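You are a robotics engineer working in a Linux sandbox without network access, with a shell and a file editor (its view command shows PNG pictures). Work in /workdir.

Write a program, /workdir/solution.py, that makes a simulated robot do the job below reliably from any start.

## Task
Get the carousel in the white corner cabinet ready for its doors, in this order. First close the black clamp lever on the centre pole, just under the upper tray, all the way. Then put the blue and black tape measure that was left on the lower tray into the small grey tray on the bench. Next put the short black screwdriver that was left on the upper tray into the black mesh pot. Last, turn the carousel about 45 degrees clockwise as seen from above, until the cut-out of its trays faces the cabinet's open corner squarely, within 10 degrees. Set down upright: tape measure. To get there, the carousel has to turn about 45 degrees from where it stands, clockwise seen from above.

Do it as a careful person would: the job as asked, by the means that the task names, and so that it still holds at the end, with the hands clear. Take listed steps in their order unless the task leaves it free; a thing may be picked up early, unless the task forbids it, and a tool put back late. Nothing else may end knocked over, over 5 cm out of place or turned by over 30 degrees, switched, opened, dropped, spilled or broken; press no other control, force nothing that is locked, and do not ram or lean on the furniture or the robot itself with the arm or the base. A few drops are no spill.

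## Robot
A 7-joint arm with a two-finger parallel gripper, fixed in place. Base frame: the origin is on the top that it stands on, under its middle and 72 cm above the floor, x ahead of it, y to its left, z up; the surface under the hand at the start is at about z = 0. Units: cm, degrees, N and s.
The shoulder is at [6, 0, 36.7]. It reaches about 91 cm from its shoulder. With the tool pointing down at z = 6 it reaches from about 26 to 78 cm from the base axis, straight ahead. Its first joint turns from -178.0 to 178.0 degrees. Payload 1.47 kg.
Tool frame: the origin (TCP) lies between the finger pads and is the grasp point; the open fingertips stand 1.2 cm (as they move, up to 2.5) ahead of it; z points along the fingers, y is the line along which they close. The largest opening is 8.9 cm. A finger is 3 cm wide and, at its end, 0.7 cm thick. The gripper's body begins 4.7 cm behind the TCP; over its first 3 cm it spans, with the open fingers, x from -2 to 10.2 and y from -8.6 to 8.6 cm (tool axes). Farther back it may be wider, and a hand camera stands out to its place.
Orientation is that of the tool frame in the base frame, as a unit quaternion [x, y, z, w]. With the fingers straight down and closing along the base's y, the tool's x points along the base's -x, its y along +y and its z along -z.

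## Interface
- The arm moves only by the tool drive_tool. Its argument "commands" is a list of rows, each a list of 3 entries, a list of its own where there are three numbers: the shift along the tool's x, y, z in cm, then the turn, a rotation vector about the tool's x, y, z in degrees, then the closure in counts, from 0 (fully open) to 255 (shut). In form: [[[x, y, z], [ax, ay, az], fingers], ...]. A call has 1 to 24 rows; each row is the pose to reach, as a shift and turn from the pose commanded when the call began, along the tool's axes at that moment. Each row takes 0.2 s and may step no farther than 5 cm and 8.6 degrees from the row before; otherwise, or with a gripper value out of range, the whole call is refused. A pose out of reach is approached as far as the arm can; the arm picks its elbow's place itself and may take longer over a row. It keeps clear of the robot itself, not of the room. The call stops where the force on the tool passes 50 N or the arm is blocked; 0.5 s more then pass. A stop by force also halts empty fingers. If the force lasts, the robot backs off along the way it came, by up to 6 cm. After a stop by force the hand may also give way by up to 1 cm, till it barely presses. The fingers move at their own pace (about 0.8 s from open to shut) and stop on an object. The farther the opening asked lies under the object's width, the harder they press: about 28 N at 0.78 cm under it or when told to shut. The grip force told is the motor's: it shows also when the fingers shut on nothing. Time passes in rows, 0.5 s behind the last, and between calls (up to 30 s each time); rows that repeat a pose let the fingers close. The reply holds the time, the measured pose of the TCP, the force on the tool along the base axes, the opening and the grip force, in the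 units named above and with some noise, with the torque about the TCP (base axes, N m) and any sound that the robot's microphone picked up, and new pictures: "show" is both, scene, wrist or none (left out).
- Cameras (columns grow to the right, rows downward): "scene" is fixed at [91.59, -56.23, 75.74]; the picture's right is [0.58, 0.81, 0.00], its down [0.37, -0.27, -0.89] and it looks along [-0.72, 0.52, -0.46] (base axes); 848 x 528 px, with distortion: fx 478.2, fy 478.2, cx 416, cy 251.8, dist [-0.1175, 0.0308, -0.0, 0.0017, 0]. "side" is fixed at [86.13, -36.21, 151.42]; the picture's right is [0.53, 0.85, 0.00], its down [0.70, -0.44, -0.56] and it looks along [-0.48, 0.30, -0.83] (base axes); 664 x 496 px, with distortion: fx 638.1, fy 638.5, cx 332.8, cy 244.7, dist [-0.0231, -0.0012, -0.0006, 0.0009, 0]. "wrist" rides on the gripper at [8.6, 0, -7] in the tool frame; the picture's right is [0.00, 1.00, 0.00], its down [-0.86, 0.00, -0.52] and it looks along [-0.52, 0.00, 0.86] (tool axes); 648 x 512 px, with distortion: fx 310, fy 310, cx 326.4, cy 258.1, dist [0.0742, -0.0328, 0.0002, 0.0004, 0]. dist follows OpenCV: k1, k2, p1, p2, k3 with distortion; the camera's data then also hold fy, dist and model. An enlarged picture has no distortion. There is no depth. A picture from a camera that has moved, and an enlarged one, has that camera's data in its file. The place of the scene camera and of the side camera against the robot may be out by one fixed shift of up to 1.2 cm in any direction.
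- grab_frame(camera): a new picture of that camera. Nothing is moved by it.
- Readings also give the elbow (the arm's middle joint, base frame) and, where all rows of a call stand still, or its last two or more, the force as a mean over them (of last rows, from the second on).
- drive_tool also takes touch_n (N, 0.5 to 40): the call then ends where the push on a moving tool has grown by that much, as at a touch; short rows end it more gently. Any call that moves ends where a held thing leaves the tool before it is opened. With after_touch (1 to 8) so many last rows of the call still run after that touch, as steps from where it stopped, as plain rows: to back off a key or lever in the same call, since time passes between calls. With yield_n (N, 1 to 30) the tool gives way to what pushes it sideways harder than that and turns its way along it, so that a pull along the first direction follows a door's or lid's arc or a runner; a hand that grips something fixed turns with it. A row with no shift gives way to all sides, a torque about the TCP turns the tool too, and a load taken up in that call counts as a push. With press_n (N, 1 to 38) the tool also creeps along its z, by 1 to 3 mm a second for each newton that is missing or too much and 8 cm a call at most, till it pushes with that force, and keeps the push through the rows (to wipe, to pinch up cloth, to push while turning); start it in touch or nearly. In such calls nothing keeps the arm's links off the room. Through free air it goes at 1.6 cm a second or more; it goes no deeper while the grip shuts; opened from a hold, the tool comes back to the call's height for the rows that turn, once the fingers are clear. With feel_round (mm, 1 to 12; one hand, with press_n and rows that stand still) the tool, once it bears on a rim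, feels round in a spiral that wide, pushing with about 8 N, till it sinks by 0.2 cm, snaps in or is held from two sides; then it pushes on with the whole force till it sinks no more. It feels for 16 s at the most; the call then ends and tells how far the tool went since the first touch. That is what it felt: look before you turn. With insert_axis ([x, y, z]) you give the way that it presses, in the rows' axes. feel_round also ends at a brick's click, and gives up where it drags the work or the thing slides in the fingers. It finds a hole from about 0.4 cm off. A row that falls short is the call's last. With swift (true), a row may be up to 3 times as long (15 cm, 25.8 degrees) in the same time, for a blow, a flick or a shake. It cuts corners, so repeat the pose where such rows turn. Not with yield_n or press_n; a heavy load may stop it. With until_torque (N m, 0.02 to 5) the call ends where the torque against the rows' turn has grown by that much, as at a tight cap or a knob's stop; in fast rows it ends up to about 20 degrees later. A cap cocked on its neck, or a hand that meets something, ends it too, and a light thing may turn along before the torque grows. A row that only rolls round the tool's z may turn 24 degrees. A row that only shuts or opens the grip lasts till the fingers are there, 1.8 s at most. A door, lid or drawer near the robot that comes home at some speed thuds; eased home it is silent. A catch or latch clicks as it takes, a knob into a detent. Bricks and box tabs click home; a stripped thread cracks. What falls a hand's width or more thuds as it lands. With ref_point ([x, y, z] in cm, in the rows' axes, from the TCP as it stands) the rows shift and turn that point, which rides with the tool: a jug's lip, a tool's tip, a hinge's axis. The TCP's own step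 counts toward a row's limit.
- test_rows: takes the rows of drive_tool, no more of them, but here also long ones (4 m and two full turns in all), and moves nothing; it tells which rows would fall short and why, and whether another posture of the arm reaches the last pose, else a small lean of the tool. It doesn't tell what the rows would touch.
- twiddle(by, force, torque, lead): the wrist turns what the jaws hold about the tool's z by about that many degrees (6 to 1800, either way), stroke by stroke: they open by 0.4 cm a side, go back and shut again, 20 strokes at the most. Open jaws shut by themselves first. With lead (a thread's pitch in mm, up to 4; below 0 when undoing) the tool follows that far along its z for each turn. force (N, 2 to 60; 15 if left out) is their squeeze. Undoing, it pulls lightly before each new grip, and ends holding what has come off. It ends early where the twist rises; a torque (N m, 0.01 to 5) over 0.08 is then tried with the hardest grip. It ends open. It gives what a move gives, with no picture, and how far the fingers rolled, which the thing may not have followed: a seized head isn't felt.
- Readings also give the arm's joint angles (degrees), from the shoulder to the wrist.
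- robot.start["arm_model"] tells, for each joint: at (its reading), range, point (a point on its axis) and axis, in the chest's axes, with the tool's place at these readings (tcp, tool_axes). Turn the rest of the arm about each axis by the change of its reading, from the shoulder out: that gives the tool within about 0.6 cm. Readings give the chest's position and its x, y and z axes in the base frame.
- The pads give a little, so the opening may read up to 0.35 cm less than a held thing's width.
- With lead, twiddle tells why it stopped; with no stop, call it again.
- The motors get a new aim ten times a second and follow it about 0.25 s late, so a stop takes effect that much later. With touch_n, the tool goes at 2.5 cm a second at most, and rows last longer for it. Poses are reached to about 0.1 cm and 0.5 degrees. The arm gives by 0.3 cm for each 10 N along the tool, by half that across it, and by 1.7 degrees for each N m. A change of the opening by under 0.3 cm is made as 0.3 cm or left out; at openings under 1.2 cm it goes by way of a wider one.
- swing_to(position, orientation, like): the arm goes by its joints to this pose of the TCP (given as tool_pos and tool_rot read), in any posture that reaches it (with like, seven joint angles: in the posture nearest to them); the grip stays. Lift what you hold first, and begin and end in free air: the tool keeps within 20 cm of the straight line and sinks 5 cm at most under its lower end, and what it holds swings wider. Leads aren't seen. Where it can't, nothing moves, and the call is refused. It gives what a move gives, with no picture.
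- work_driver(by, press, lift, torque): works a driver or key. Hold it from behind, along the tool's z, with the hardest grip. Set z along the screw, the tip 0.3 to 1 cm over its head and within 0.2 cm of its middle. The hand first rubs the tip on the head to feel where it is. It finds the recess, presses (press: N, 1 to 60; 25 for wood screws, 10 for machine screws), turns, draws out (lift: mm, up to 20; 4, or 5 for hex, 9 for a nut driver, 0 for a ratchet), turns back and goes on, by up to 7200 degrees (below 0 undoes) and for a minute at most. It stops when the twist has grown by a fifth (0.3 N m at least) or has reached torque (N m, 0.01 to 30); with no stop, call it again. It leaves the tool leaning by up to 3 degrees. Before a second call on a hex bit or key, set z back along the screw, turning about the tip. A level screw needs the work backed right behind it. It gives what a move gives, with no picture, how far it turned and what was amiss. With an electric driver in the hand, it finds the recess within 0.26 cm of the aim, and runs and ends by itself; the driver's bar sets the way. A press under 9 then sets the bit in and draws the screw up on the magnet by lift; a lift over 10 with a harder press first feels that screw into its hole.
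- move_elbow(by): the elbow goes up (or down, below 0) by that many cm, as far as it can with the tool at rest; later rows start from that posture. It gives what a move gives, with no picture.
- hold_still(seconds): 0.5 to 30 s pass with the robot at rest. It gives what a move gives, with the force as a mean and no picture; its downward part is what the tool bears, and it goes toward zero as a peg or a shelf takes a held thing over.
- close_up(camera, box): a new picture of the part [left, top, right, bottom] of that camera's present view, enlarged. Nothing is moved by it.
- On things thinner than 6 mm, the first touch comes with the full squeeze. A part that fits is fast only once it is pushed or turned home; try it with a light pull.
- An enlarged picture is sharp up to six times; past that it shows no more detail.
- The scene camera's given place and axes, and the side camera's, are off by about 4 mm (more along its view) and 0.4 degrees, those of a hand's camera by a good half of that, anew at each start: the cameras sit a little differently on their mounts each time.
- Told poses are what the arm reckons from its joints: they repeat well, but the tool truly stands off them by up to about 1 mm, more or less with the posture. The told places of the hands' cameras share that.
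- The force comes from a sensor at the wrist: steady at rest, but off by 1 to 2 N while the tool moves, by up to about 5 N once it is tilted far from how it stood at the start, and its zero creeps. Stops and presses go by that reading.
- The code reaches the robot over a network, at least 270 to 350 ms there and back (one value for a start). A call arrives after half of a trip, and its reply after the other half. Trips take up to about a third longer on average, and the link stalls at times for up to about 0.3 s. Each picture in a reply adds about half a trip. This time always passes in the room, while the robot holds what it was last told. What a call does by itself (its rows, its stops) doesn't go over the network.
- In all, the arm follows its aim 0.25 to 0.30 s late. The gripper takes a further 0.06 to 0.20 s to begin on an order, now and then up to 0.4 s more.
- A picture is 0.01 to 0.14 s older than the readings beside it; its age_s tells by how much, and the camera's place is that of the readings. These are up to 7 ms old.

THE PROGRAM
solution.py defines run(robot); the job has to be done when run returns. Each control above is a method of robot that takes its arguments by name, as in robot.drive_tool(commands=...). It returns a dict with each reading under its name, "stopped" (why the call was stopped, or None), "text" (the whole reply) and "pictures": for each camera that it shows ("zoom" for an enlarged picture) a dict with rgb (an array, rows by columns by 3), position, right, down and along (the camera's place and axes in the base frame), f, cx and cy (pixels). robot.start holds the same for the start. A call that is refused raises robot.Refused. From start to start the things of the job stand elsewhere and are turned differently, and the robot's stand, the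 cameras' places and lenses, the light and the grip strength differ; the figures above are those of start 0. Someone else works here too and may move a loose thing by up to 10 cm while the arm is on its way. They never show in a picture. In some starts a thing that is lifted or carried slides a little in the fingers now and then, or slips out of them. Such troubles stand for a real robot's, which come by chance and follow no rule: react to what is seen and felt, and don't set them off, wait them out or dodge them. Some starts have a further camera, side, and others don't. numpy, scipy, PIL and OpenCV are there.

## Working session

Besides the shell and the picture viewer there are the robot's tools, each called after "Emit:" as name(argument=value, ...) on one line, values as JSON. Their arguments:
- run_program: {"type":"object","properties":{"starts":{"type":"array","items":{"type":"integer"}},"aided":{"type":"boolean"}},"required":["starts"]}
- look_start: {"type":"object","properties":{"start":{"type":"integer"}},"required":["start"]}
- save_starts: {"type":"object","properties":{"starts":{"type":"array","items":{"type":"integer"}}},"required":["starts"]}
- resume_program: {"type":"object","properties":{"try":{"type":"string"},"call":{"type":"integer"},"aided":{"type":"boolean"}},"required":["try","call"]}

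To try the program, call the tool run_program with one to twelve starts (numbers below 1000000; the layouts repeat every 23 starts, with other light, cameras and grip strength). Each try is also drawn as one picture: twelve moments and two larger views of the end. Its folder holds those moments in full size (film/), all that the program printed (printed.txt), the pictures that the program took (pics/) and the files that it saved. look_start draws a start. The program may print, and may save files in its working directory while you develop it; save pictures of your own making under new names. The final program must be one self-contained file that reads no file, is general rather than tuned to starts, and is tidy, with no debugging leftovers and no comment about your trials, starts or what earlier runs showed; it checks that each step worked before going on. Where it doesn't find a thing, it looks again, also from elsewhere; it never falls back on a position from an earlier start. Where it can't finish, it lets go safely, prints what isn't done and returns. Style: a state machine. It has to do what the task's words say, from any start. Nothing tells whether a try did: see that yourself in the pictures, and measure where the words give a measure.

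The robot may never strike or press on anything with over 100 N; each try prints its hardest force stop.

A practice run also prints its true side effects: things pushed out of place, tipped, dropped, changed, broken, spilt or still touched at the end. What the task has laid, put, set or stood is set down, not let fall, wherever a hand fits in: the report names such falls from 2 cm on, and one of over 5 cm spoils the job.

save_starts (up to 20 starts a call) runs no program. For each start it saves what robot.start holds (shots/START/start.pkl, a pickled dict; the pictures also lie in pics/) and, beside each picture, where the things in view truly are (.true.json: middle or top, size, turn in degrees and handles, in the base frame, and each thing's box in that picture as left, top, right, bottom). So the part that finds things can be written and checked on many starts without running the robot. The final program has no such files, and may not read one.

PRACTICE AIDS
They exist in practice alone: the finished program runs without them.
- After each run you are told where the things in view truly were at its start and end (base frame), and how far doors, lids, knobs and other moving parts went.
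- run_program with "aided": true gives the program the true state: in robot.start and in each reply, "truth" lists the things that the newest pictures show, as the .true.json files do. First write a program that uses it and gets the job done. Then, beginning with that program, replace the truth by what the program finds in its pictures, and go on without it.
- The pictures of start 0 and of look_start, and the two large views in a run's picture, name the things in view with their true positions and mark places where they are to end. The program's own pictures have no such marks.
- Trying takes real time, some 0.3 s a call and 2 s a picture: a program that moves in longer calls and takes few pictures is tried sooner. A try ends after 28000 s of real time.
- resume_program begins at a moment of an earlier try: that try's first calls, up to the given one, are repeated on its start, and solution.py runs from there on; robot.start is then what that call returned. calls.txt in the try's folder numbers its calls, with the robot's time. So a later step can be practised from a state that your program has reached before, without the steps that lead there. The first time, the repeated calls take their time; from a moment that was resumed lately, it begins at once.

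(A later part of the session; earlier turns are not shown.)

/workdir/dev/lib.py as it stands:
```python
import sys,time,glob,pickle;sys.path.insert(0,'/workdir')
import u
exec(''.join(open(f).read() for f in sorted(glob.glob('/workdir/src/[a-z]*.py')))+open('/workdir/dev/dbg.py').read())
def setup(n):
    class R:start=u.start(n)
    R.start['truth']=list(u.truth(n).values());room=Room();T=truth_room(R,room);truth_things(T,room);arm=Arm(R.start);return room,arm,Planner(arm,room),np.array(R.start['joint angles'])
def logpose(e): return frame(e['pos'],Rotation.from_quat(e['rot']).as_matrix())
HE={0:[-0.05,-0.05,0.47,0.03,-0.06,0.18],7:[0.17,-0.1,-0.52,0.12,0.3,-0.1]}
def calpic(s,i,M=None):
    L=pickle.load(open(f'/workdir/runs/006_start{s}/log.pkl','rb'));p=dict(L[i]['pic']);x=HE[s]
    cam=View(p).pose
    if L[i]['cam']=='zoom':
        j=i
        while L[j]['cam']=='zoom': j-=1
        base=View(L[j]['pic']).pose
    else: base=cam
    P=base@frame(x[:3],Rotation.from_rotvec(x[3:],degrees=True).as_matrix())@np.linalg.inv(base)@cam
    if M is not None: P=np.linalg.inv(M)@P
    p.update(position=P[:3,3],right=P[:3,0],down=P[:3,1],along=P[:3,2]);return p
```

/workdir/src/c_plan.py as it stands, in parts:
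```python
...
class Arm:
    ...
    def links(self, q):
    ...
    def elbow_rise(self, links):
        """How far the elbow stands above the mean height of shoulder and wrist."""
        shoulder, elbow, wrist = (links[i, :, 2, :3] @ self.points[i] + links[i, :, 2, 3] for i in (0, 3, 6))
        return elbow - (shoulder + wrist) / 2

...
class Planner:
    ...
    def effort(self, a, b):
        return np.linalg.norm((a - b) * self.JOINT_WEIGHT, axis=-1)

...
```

View /workdir/runs/017_start12/film.png

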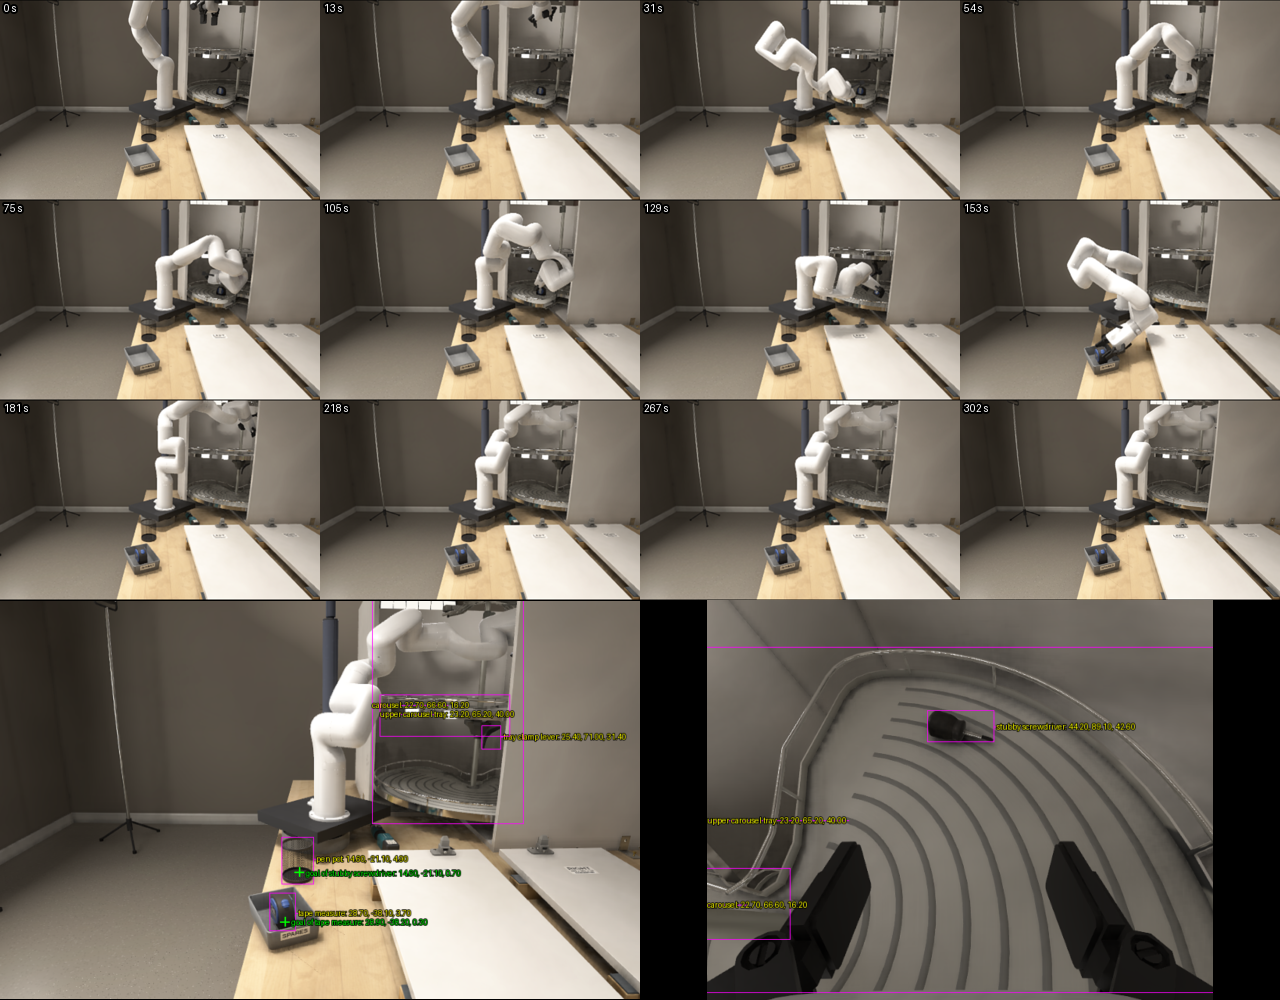

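```bash
cd /workdir/dev; cat > m3.py <<'EOF'
from lib import *
np.set_printoptions(precision=0,suppress=True,linewidth=200)
room,arm,pl,q0=setup(0);rows=[]
def elb(q): l=arm.links(q);return l[3,:,:3,:3]@arm.points[3]+l[3,:,:3,3]
for f in sorted(glob.glob('../runs/*/moves.pkl')):
    prev=None
    for k,name,args,rep in pickle.load(open(f,'rb')):
        q=np.array(rep['joint angles'])
        if name=='swing_to' and prev is not None and 'like' in args and not (rep['stopped'] and 'left' in rep['stopped']):
            like=np.array(args['like']);line=np.linspace(prev,like,9);e=elb(line);rise=arm.elbow_rise(arm.links(line))
            rows.append((f[8:-10],k,pl.effort(q,like),pl.effort(prev,like),e[-1,2]-e[0,2],e[-1,2],rise[0],rise[-1],arm.elbow_rise(arm.links(q))[0],elb(q)[0,2]-e[0,2],prev,like,q,rep['stopped']))
        prev=q
print(len(rows),np.percentile([r[2] for r in rows],[50,75,90,95,99]))
for r in rows:
    if r[2]>13: print(r[0],r[1],'dev %.0f eff %.0f drop %.1f z %.1f rise %.1f->%.1f got %.1f gotdrop %.1f'%r[2:10],r[10],r[11],r[12],'S' if r[13] else '')
print('ok with big drop:')
for r in sorted([r for r in rows if r[2]<=13],key=lambda r:r[4])[:6]+sorted([r for r in rows if r[2]<=13 and r[4]<-4],key=lambda r:r[7])[:12]: print(r[0],r[1],'dev %.0f eff %.0f drop %.1f z %.1f rise %.1f->%.1f got %.1f gotdrop %.1f'%r[2:10])
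pickle.dump(rows,open('/tmp/sw.pkl','wb'))
EOF
python m3.py
```

```text
1255 [ 2.  4.  6.  9. 35.]
008_start0 7 dev 34 eff 10 drop -1.0 z 54.8 rise 5.3->1.7 got 8.1 gotdrop 5.5 [ -14.   54.  117.   93.  -14.  111. -115.] [ -15.   58.  125.   90.  -16.  108. -114.] [ -31.   38.  118.   90.    2.  105. -132.] 
008_start0 8 dev 31 eff 34 drop -6.5 z 54.8 rise 8.1->1.7 got 7.7 gotdrop -0.5 [ -31.   38.  118.   90.    2.  105. -132.] [ -15.   58.  125.   90.  -16.  108. -114.] [ -30.   40.  118.   91.    0.  105. -131.] 
008_start0 9 dev 25 eff 26 drop -5.2 z 55.6 rise 7.7->2.7 got 7.5 gotdrop -0.5 [ -30.   40.  118.   91.    0.  105. -131.] [ -19.   56.  123.   89.  -15.  111. -114.] [ -30.   41.  117.   90.   -2.  109. -128.] 
008_start0 10 dev 25 eff 32 drop -4.7 z 55.6 rise 7.5->2.5 got 7.2 gotdrop 0.0 [ -30.   41.  117.   90.   -2.  109. -128.] [ -11.   56.  126.   93.  -16.  106. -117.] [ -23.   42.  122.   93.   -3.  103. -130.] 
008_start0 11 dev 22 eff 22 drop -4.8 z 55.5 rise 7.2->2.4 got 6.7 gotdrop -0.4 [ -23.   42.  122.   93.   -3.  103. -130.] [ -14.   56.  125.   92.  -12.  104. -109.] [ -24.   43.  120.   92.    0.  103. -122.] 
008_start0 12 dev 24 eff 29 drop -6.1 z 53.9 rise 6.7->0.8 got 5.7 gotdrop -1.1 [ -24.   43.  120.   92.    0.  103. -122.] [ -11.   60.  126.   89.  -12.  114. -109.] [ -22.   46.  119.   90.   -0.  112. -122.] 
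008_start0 13 dev 21 eff 23 drop -4.7 z 54.1 rise 5.7->1.8 got 6.2 gotdrop -0.3 [ -22.   46.  119.   90.   -0.  112. -122.] [ -11.   59.  121.   90.  -14.  104. -113.] [ -20.   47.  115.   91.   -2.  102. -124.] 
008_start0 15 dev 34 eff 18 drop -3.0 z 54.1 rise 5.2->-0.6 got 5.8 gotdrop 3.4 [ -23.   51.  122.   95.   -6.  108. -128.] [ -15.   60.  128.   88.  -11.  104. -116.] [ -31.   41.  120.   88.    9.  104. -134.] 
008_start0 16 dev 40 eff 37 drop -5.4 z 55.1 rise 5.8->0.5 got 7.2 gotdrop 1.3 [ -31.   41.  120.   88.    9.  104. -134.] [ -12.   58.  131.   91.  -18.  107. -117.] [ -34.   37.  126.   92.    3.  103. -138.] 
008_start0 17 dev 39 eff 38 drop -7.9 z 53.9 rise 7.2->-2.0 got 4.9 gotdrop -1.0 [ -34.   37.  126.   92.    3.  103. -138.] [ -21.   61.  131.   84.  -20.  101. -107.] [ -40.   40.  120.   85.    5.   98. -127.] 
008_start0 18 dev 36 eff 39 drop -6.9 z 53.9 rise 4.9->-2.0 got 4.4 gotdrop -0.5 [ -40.   40.  120.   85.    5.   98. -127.] [ -21.   61.  131.   84.  -20.  101. -107.] [ -39.   42.  121.   85.    3.   98. -126.] 
008_start0 19 dev 32 eff 31 drop -4.6 z 55.7 rise 4.4->-0.8 got 4.4 gotdrop 0.5 [ -39.   42.  121.   85.    3.   98. -126.] [ -25.   57.  133.   87.  -20.   98. -104.] [ -42.   41.  127.   88.   -1.   94. -120.] 
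008_start0 20 dev 37 eff 35 drop -6.0 z 54.9 rise 4.4->-3.0 got 2.8 gotdrop -0.2 [ -42.   41.  127.   88.   -1.   94. -120.] [ -25.   59.  133.   77.  -19.   99. -107.] [ -43.   41.  121.   78.    6.   97. -125.] 
008_start0 21 dev 37 eff 41 drop -6.9 z 53.8 rise 2.8->-3.0 got 3.4 gotdrop -0.6 [ -43.   41.  121.   78.    6.   97. -125.] [ -21.   62.  133.   82.  -16.  103. -104.] [ -40.   43.  122.   83.    8.  101. -124.] 
008_start0 22 dev 42 eff 43 drop -7.0 z 53.1 rise 3.4->-3.1 got 4.3 gotdrop 0.3 [ -40.   43.  122.   83.    8.  101. -124.] [ -18.   63.  134.   84.  -24.  101. -109.] [ -38.   42.  122.   85.    3.   96. -130.] 
008_start0 23 dev 41 eff 35 drop -6.9 z 53.5 rise 4.3->-2.1 got 5.2 gotdrop 0.3 [ -38.   42.  122.   85.    3.   96. -130.] [ -25.   62.  129.   81.  -23.  102. -106.] [ -44.   40.  116.   82.    4.   97. -126.] 
008_start0 24 dev 41 eff 48 drop -6.6 z 54.1 rise 5.2->-2.7 got 4.2 gotdrop 0.3 [ -44.   40.  116.   82.    4.   97. -126.] [ -17.   61.  134.   88.  -17.   94. -103.] [ -39.   40.  126.   88.   10.   93. -124.] 
008_start0 25 dev 37 eff 40 drop -7.6 z 53.4 rise 4.2->-2.6 got 4.0 gotdrop -1.0 [ -39.   40.  126.   88.   10.   93. -124.] [ -20.   62.  132.   85.  -19.  100. -113.] [ -38.   43.  122.   86.    4.   97. -131.] 
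008_start0 26 dev 33 eff 34 drop -4.9 z 55.1 rise 4.0->-2.3 got 3.0 gotdrop 0.4 [ -38.   43.  122.   86.    4.   97. -131.] [ -21.   59.  134.   83.  -20.   98. -109.] [ -39.   42.  126.   84.    2.   95. -125.] 
008_start0 27 dev 30 eff 33 drop -4.7 z 55.8 rise 3.0->-1.5 got 3.3 gotdrop 0.1 [ -39.   42.  126.   84.    2.   95. -125.] [ -21.   57.  132.   84.  -24.   94. -105.] [ -37.   42.  125.   85.   -3.   90. -120.] 
008_start0 28 dev 29 eff 31 drop -6.0 z 54.5 rise 3.3->-0.4 got 4.9 gotdrop -0.8 [ -37.   42.  125.   85.   -3.   90. -120.] [ -22.   59.  130.   89.  -20.  101. -111.] [ -37.   44.  124.   91.   -3.   97. -127.] 
008_start0 29 dev 91 eff 47 drop -8.2 z 51.6 rise 4.9->-1.7 got 12.3 gotdrop 6.2 [ -37.   44.  124.   91.   -3.   97. -127.] [-49.  67. 136. 117. -10.  71. -88.] [ -38.    8.  112.   81.   14.  107. -160.] S
008_start4 32 dev 14 eff 14 drop 0.5 z 66.0 rise 15.4->13.9 got 13.8 gotdrop 0.5 [  56.    4.   -2.   83.   21.  120. -166.] [  63.   -0.  -11.   82.   22.  117. -168.] [  55.   -0.   -2.   82.   22.  117. -168.] 
009_start11 5 dev 16 eff 20 drop -0.4 z 65.9 rise 10.4->13.2 got 13.2 gotdrop -0.4 [  51.   -3.  -21.   77.   44.  120. -161.] [  44.    1.   -6.   80.   34.  126. -150.] [  54.    1.  -16.   80.   35.  126. -150.] 
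013_start4 35 dev 37 eff 48 drop -8.9 z 39.2 rise 17.1->6.7 got 13.6 gotdrop -2.0 [ 11.  60.  47. 121. -83. -23. -90.] [  13.   81.   64.  104. -135.  -30.  -51.] [  24.   64.   45.  109. -104.  -46.  -73.] 
013_start4 36 dev 47 eff 49 drop -9.3 z 36.8 rise 13.6->2.9 got 12.0 gotdrop -0.2 [  24.   64.   45.  109. -104.  -46.  -73.] [  11.   87.   72.  101. -139.  -27.  -44.] [ 22.  65.  49. 107. -98. -47. -71.] 
016_start1 79 dev 16 eff 27 drop -0.3 z 66.0 rise 9.3->15.1 got 15.1 gotdrop -0.3 [-11. -12.  36.  77.  36. 121. 166.] [-14.   0.  54.  88.  30. 113. 149.] [ -4.   0.  44.  87.  30. 113. 149.] 
016_start10 27 dev 13 eff 31 drop -0.3 z 66.0 rise 32.5->32.3 got 32.3 gotdrop -0.3 [ 34. -11. -33. 166.   3.   8. -81.] [ 29.  -0. -19. 164. -27. -16. -71.] [ 37.  -0. -28. 164. -27. -16. -71.] 
016_start10 33 dev 25 eff 39 drop -9.6 z 39.8 rise 17.6->7.1 got 2.9 gotdrop -13.8 [  -4.   57.   45.  130. -106.  -39.  -55.] [  -4.   79.   63.  116. -132.  -32.  -47.] [  -7.   89.   73.  112. -160.  -27.  -21.] 
016_start2 5 dev 15 eff 15 drop 0.0 z 66.2 rise 10.4->10.4 got 10.4 gotdrop 0.0 [  55.   -3.  -26.   78.   45.  120. -162.] [  65.   -4.  -35.   78.   44.  119. -162.] [  55.   -3.  -26.   78.   45.  120. -162.] 
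016_start2 6 dev 15 eff 15 drop -0.0 z 66.2 rise 10.4->10.4 got 10.4 gotdrop 0.0 [  55.   -3.  -26.   78.   45.  120. -162.] [  65.   -4.  -35.   78.   44.  119. -162.] [  55.   -3.  -26.   78.   45.  120. -162.] 
016_start2 7 dev 15 eff 15 drop -0.0 z 66.2 rise 10.4->10.4 got 10.4 gotdrop 0.0 [  55.   -3.  -26.   78.   45.  120. -162.] [  65.   -4.  -35.   78.   44.  119. -162.] [  55.   -3.  -26.   78.   45.  120. -162.] 
016_start3 33 dev 20 eff 35 drop -8.1 z 39.3 rise 16.1->6.1 got 3.1 gotdrop -11.2 [  16.   61.   44.  113. -107.  -35.  -67.] [  13.   80.   64.  104. -129.  -32.  -53.] [  11.   88.   73.  101. -151.  -27.  -34.] 
016_start5 196 dev 15 eff 36 drop -0.3 z 64.9 rise 11.3->11.0 got 11.7 gotdrop 0.5 [-100.   22.  136.  100.   42.  101. -134.] [ -74.   21.  120.   93.   41.  108. -135.] [ -84.   16.  124.   93.   46.  112. -139.] 
016_start5 212 dev 14 eff 39 drop -0.4 z 65.7 rise 21.4->26.5 got 26.5 gotdrop -0.4 [ -2.  -1. -17. 107.  14.  92. -71.] [-14.   4. -46. 120.   0.  82. -31.] [-23.   3. -36. 120.  -0.  82. -30.] 
017_start12 29 dev 13 eff 36 drop -0.9 z 65.5 rise 30.9->32.2 got 32.2 gotdrop -0.9 [ 51. -10. -24. 167. -25. -14. -47.] [ 41.   4.   0. 168. -40. -33. -37.] [ 50.   5.  -8. 168. -41. -34. -36.] 
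017_start3 35 dev 45 eff 36 drop -8.4 z 38.6 rise 16.6->5.1 got 14.8 gotdrop 0.8 [  17.   62.   43.  111. -112.  -30.  -52.] [  13.   82.   66.  103. -130.  -30.  -51.] [ 25.  60.  43. 109. -99. -47. -66.] S
017_start4 171 dev 22 eff 23 drop -0.2 z 66.0 rise 32.0->31.5 got 31.4 gotdrop -0.2 [ 14.  -2.  10. 147.  48.  74. 157.] [ 24.   0.  -8. 145.  59.  77. 159.] [ 10.  -0.   6. 145.  59.  77. 160.] 
017_start4 172 dev 19 eff 19 drop -0.0 z 66.0 rise 31.4->31.5 got 31.4 gotdrop 0.0 [ 10.  -0.   6. 145.  59.  77. 160.] [ -2.   0.  18. 145.  59.  77. 159.] [ 10.  -0.   6. 145.  59.  77. 160.] 
017_start4 173 dev 19 eff 19 drop -0.0 z 66.0 rise 31.4->31.5 got 31.4 gotdrop 0.0 [ 10.  -0.   6. 145.  59.  77. 160.] [ -2.   0.  18. 145.  59.  77. 159.] [ 10.  -0.   6. 145.  59.  77. 160.] 
017_start4 174 dev 19 eff 19 drop -0.0 z 66.0 rise 31.4->31.5 got 31.4 gotdrop 0.0 [ 10.  -0.   6. 145.  59.  77. 160.] [ -2.   0.  18. 145.  59.  77. 159.] [ 10.  -0.   6. 145.  59.  77. 160.] 
017_start8 138 dev 15 eff 53 drop -3.1 z 59.1 rise 7.0->5.0 got 7.2 gotdrop -0.9 [ -81.   38.  140.  105.   16.   79. -114.] [-47.  47. 131.  99. -19.  89. -52.] [-56.  40. 131. 100. -10.  87. -59.] 
017_start8 148 dev 13 eff 49 drop 0.3 z 66.0 rise 18.9->16.9 got 16.9 gotdrop 0.3 [-25.  13. 116. 104. -27. 104.  89.] [-59.   1. 115.  91.  -4. 111. 133.] [-50.   3. 108.  91.  -4. 110. 134.] 
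ok with big drop:
017_start12 50 dev 4 eff 58 drop -14.0 z 43.9 rise 23.4->13.8 got 14.6 gotdrop -13.3
016_start5 159 dev 0 eff 36 drop -12.2 z 37.1 rise 16.2->7.5 got 7.5 gotdrop -12.2
016_start10 133 dev 4 eff 47 drop -11.9 z 47.3 rise 25.8->12.4 got 13.6 gotdrop -10.7
016_start5 112 dev 2 eff 58 drop -10.9 z 38.0 rise 21.2->4.6 got 4.0 gotdrop -11.5
017_start8 49 dev 0 eff 67 drop -10.3 z 52.0 rise 26.5->20.6 got 20.5 gotdrop -10.4
016_start5 42 dev 4 eff 31 drop -8.8 z 44.0 rise 21.6->11.4 got 12.4 gotdrop -7.8
008_start0 14 dev 13 eff 20 drop -4.1 z 54.3 rise 6.2->2.4 got 5.2 gotdrop -1.3
017_start8 139 dev 5 eff 67 drop -6.1 z 55.3 rise 7.2->3.8 got 4.8 gotdrop -5.2
008_start4 66 dev 1 eff 35 drop -4.3 z 55.7 rise 10.8->4.0 got 4.1 gotdrop -4.1
017_start3 42 dev 2 eff 27 drop -5.4 z 37.9 rise 10.3->4.0 got 4.5 gotdrop -4.9
017_start14 6 dev 0 eff 63 drop -5.6 z 59.5 rise 6.2->4.5 got 4.5 gotdrop -5.5
017_start14 158 dev 8 eff 45 drop -4.8 z 60.3 rise 14.6->4.6 got 5.6 gotdrop -3.7
016_start5 112 dev 2 eff 58 drop -10.9 z 38.0 rise 21.2->4.6 got 4.0 gotdrop -11.5
016_start12 33 dev 4 eff 20 drop -5.2 z 37.0 rise 11.8->4.7 got 5.8 gotdrop -4.1
017_start14 123 dev 7 eff 44 drop -4.5 z 60.4 rise 14.5->4.7 got 5.6 gotdrop -3.6
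017_start14 134 dev 6 eff 45 drop -4.5 z 60.6 rise 14.6->4.8 got 5.6 gotdrop -3.7
017_start14 36 dev 4 eff 17 drop -4.4 z 37.1 rise 9.7->5.0 got 6.2 gotdrop -3.2
016_start1 106 dev 2 eff 63 drop -5.3 z 55.1 rise 4.6->5.1 got 4.7 gotdrop -5.7
```

```bash
cd /workdir; wc -l src/*.py; ls runs | tail -12; cat src/a_geom.py src/b_shapes.py
```

```text
  117 src/a_geom.py
  125 src/b_shapes.py
  386 src/c_plan.py
  408 src/d_vision.py
  129 src/e_motion.py
  196 src/f_work.py
  219 src/g_eyes.py
  214 src/h_job.py
 1794 total
016_start12
016_start2
016_start3
016_start5
017_start12
017_start13
017_start14
017_start2
017_start3
017_start4
017_start6
017_start8
"""Get the corner cabinet's carousel ready for its doors.

A state machine closes the clamp lever, moves the tape measure to the grey tray and the
screwdriver to the mesh pot, and turns the carousel square. The program knows the shapes of
the things and of the arm; where they are it finds in its pictures. Units: cm, degrees, N.
"""
import itertools
from collections import Counter, namedtuple

import cv2
import numpy as np
from scipy.optimize import least_squares, minimize
from scipy.spatial.transform import Rotation

X, Y, Z = np.eye(3)


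# ---------------------------------------------------------------- geometry

def unit(v):
    v = np.asarray(v, float)
    return v / np.linalg.norm(v, axis=-1, keepdims=True)


def rot(axis, degrees):
    """Rotation matrix about an axis, or a stack of them for an array of angles."""
    x, y, z = unit(axis)
    k = np.array([[0, -z, y], [z, 0, -x], [-y, x, 0]])
    a = np.radians(degrees)[..., None, None]
    return np.eye(3) + np.sin(a) * k + (1 - np.cos(a)) * (k @ k)


def heading(degrees):
    a = np.radians(degrees)
    return np.stack([np.cos(a), np.sin(a), np.zeros_like(a)], -1)


def bearing(v):
    return np.degrees(np.arctan2(v[1], v[0]))


def wrap(degrees, period=360):
    return (degrees + period / 2) % period - period / 2


def frame(origin, axes=np.eye(3)):
    pose = np.eye(4)
    pose[:3, :3], pose[:3, 3] = axes, origin
    return pose


def flat_frame(x, y, yaw, z=0.0):
    return frame([x, y, z], rot(Z, yaw))


def tool_frame(tcp, along, closing):
    """Tool pose whose fingers point along one direction and close along another."""
    z = unit(along)
    y = unit(closing - z * (closing @ z))
    return frame(tcp, np.column_stack([np.cross(y, z), y, z]))


def shifted(pose, by):
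    return frame(pose[:3, 3] + by, pose[:3, :3])


def backed_off(pose, by):
    return shifted(pose, -by * pose[:3, 2])


def to_base(pose, points):
    return np.asarray(points, float) @ pose[:3, :3].T + pose[:3, 3]


def to_local(pose, points):
    return (np.asarray(points, float) - pose[:3, 3]) @ pose[:3, :3]


def offset(a, b):
    """Shift and rotation vector that lead from pose a to pose b, in a's axes."""
    step = np.linalg.inv(a) @ b
    return step[:3, 3], Rotation.from_matrix(step[:3, :3]).as_rotvec(degrees=True)


def between(a, b, step=1.5, turn=5.0):
    """Poses along the straight way from a to b, without a."""
    shift, spin = offset(a, b)
    n = int(np.ceil(max(np.linalg.norm(shift) / step, np.linalg.norm(spin) / turn, 1)))
    return [a @ frame(shift * t, Rotation.from_rotvec(spin * t, degrees=True).as_matrix())
            for t in np.arange(1, n + 1) / n]


def arc(radius, first, last, count, z=0.0):
    return radius * heading(np.linspace(first, last, count)) + z * Z


def beyond(*excess):
    """Signed distance to a solid from the amounts by which each of its sides is passed."""
    outside = np.sqrt(sum(np.maximum(e, 0) ** 2 for e in excess))
    return outside + np.minimum(np.maximum.reduce(excess), 0)


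def box_distance(p, low, high):
    return beyond(*[np.maximum(low[i] - p[..., i], p[..., i] - high[i]) for i in range(3)])


def post_distance(p, x, y, radius, low, high):
    return beyond(np.hypot(p[..., 0] - x, p[..., 1] - y) - radius,
                  np.maximum(low - p[..., 2], p[..., 2] - high))


def rod_distance(p, a, b, radius):
    a, b = np.asarray(a, float), np.asarray(b, float)
    t = np.clip((p - a) @ (b - a) / ((b - a) @ (b - a)), 0, 1)
    return np.linalg.norm(p - a - t[..., None] * (b - a), axis=-1) - radius


# ---------------------------------------------------------------- shapes
# Cabinet frame: origin on the bench under the pole, x out through the open corner.
# Carousel frame: the same origin, x through the middle of the trays' cut-out.

LOWER_TRAY, UPPER_TRAY = 9.4, 40.9
TRAY_DEPTH, TRAY_LIP = 2.3, 1.2
RAIL_RADIUS, RAIL_HEIGHT, RAIL_EDGE = 40.25, 4.3, 7.8
RIB_RADII, RIB_END = np.arange(9.0, 37.1, 3.5), 49.7
POLE_RADIUS, TURN_TO_MAKE = 1.25, 45.0
PANEL_INNER, PANEL_OUTER, PANEL_FRONT, PANEL_BACK, PANEL_TOP = 42.1, 44.0, 9.5, -46.8, 85.5
LEVER_BEARING, LEVER_PIVOT, LEVER_TRAVEL = -93.0, np.array([7.4, 34.6]), 70.0
LEVER_SPINE = np.array([[7.6, 34.6], [8.1, 31.3], [10.3, 28.2], [13.9, 26.9]])
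BIN_HALF, BIN_HEIGHT, BIN_FLOOR = np.array([5.2, 7.2]), 4.6, 0.3
POT_RADIUS, POT_HEIGHT, POT_FLOOR = 4.0, 9.8, 0.6
STAND_TOP = 10.0
STAND_LOW, STAND_HIGH, MAST = (-14, -13.2, 0), (14, 21.2, STAND_TOP), (-9.5, 16.5)

# Along the bench's edges, from the pole: its front edge, and room kept for the doors and tools.
BENCH_EDGE, DOOR_TOP, CLUTTER_TOP = 77.2, 5.8, 6.5
BENCH = (-50, -50, 0), (BENCH_EDGE, 150, 0)
LEVELS = UPPER_TRAY, STAND_TOP, LOWER_TRAY, DOOR_TOP, 0.0
DOOR_SIDES, DOOR_ENDS = ((-16.4, 14.3), (19.5, 49.8)), (55.8, 130.0)
BENCH_CLUTTER = [((-17, 55, 0), (50.5, 137, DOOR_TOP)), ((26, 55, 0), (34, 62, 11)), ((-1, 55, 0), (7, 62, 11)),
                 ((39, 21, 0), (47, 49, 5.5)), ((-60, 44, 0), (-17, 140, 10))]


def rail_outline():
    """The rail round a carousel tray, in the carousel frame."""
    edge = [(2.7, 2.7), (4.2, 2.3), (7.5, 2.6), (20, RAIL_EDGE), (35, RAIL_EDGE), (37.3, 7.1), (39.2, 5.2)]
    half = np.column_stack([edge, np.zeros(len(edge))]) @ rot(Z, -45).T
    half = np.vstack([half, arc(RAIL_RADIUS, -41.7, -180, 56)])
    return np.vstack([half, half[-2:0:-1] * [1, -1, 1]])


def rail_distance_map(reach=60, cell=0.1):
    size = int(2 * reach / cell) + 1
    inside = np.zeros((size, size), np.uint8)
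    cv2.fillPoly(inside, [np.round((rail_outline()[:, :2] + reach) / cell).astype(np.int32)], 1)
    table = cell * (cv2.distanceTransform(1 - inside, cv2.DIST_L2, 5)
                    - cv2.distanceTransform(inside, cv2.DIST_L2, 5))

    def look_up(p):
        i = np.clip((p[..., :2] + reach) / cell + 0.5, 0, size - 1).astype(int)
        return table[i[..., 1], i[..., 0]]
    return look_up


outside_rail = rail_distance_map()


def lever_points(points, opening):
    """Points (radius, height) of the open lever at another opening, in the carousel frame."""
    a = np.radians(LEVER_TRAVEL - opening)
    turn = np.array([[np.cos(a), np.sin(a)], [-np.sin(a), np.cos(a)]])
    r, z = np.moveaxis((np.asarray(points) - LEVER_PIVOT) @ turn.T + LEVER_PIVOT, -1, 0)
    return r[..., None] * heading(LEVER_BEARING) + z[..., None] * Z


def tape_distance(p):
    face = np.where(p[..., 2] > 0, np.hypot(p[..., 0], p[..., 2]) - 3.6,
                    beyond(np.abs(p[..., 0]) - 3.6, -3.35 - p[..., 2]))
    return beyond(face, np.abs(p[..., 1]) - 1.75)


def driver_distance(p):
    return np.minimum(rod_distance(p, (-3.0, 0, 0), (-1.0, 0, 0), 1.8), rod_distance(p, (0, 0, 0), (4.4, 0, 0), 0.3))


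def pot_distance(p):
    return beyond(np.abs(np.hypot(p[..., 0], p[..., 1]) - POT_RADIUS) - 0.2, p[..., 2] - POT_HEIGHT)


def bin_distance(p):
    flare = 0.1 * np.clip(BIN_HEIGHT - p[..., 2], 0, BIN_HEIGHT)
    wall = beyond(np.abs(p[..., 0]) - BIN_HALF[0] + flare, np.abs(p[..., 1]) - BIN_HALF[1] + flare)
    return beyond(np.abs(wall) - 0.15, p[..., 2] - BIN_HEIGHT)


SOLIDS = {"tape": tape_distance, "driver": driver_distance, "pot": pot_distance, "bin": bin_distance}
TAPE_HALF_HEIGHT, TAPE_HALF_WIDTH, DRIVER_TIP, HANDLE_WIDTH = 3.35, 1.8, 4.8, 3.5
DRIVER_REST = frame(1.33 * Z, rot(Y, 6.6))
LOAD_BALLS = {
    "tape": np.array([(x, 0, z, 1.6) for x in (-2, 0, 2) for z in (-1.75, 0)] + [(-1, 0, 1.6, 1.6), (1.2, 0, 1.6, 1.7)]
                     + [(x, y, -3.05, 0.3) for x in (-3.3, 3.3) for y in (-1.25, 1.25)]),
    "driver": np.array([(-3.0, 0, 0, 1.8), (-2, 0, 0, 1.7), (-0.7, 0, 0, 1.4), (1.6, 0, 0, 0.3), (3, 0, 0, 0.3),
                        (4.5, 0, 0, 0.3)])}


# Balls that cover the arm's links, with all joints at zero: link, x, y, z, radius.
LINK_BALLS = np.array([
    (0, 6, 0, 14, 5.0), (0, 6, 0, 19, 4.8), (0, 6, 0, 24, 4.8), (0, 6, 0, 29, 4.9),
    (0, 6, -1, 36, 5.1), (0, 6, 3, 36.7, 5.0),
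    (1, 6, 7.3, 36.7, 5.4), (1, 6, 7.3, 42, 5.3), (1, 6, 7.3, 47, 5.2), (1, 6, 0, 47, 4.9),
    (1, 6, 0, 52, 4.6), (1, 6, 0, 56, 4.5),
    (2, 6.8, 0, 60, 4.5), (2, 9, 1, 63.5, 4.5), (2, 11.25, 1.5, 66, 4.8), (2, 11.25, -3, 66, 4.4),
    (3, 11.25, -7.3, 66, 4.7), (3, 7.4, -7.2, 70, 4.2), (3, 3.5, -6.6, 74, 4.6), (3, 3.5, -3, 74, 4.3),
    (3, 3.5, 0.3, 74, 4.6), (3, 3.5, 0, 79, 4.4), (3, 3.5, 0, 83, 4.4),
    (4, 3.5, -0.5, 86.5, 4.4), (4, 3.5, -4.5, 90.5, 3.9), (4, 3.5, -6.6, 95, 3.7),
    (4, 3.5, -6.2, 100.25, 4.4), (4, 3.5, -2.5, 100.25, 4.1),
    (5, 3.5, 0.3, 100.25, 4.3), (5, -0.4, 0, 100.6, 4.1), (5, -4.2, 0, 100.3, 4.4), (5, -3.6, 0, 104.5, 4.2)])

# Balls that cover the gripper's body and what is mounted on it, in the tool frame.
BODY_BALLS = np.array(
    [(0, 0, -16.5, 4.0), (0, -4.4, -16.5, 1.4), (-4.2, 0, -8.8, 1.9), (-4.2, 0, -10.8, 1.9),
     (9.3, 0, -8.2, 2.4), (6.2, 0, -10.6, 1.3)]
    + [(0, y, -13, 3.8) for y in (-1.2, 1.2)] + [(0, y, -9.7, 3.2) for y in (-2.1, 2.1)]
    + [(x, y, -6.3, 1.9) for x in (-0.9, 0.9) for y in (-3.5, -1.2, 1.2, 3.5)])
FULL_OPENING = 8.89


def finger_reach(opening):
    """How far the fingertips stand ahead of the TCP."""
    return np.interp(opening, [0, 3.7, 6.0, 7.5, FULL_OPENING], [2.5, 2.4, 2.1, 1.7, 1.2])


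def finger_balls(opening):
    half, tip = opening / 2, finger_reach(opening)
    knee = [np.interp(opening, [0, 3.7, FULL_OPENING], v) for v in ([4.3, 6.0, 7.8], [-4.4, -5.0, -6.8])]
    balls = [(x, half + 0.33, tip - back, 0.4) for x in (-1.25, 1.25) for back in (0.35, 1.5, 2.6, 3.7)]
    balls += [(0, half + 0.33, tip - 0.35, 0.4), (0, half + 0.6, tip - 1.4, 0.8), (0, half + 0.6, tip - 2.9, 0.8)]
    balls += [(x, half + 0.9, tip - 4.6, 0.9) for x in (-0.7, 0.7)]
    balls += [(0, half + 2.4, tip - 6.0, 1.2), (0, *knee, 1.2)]
    return np.vstack([balls, np.array(balls) * [1, -1, 1, 1]])
```

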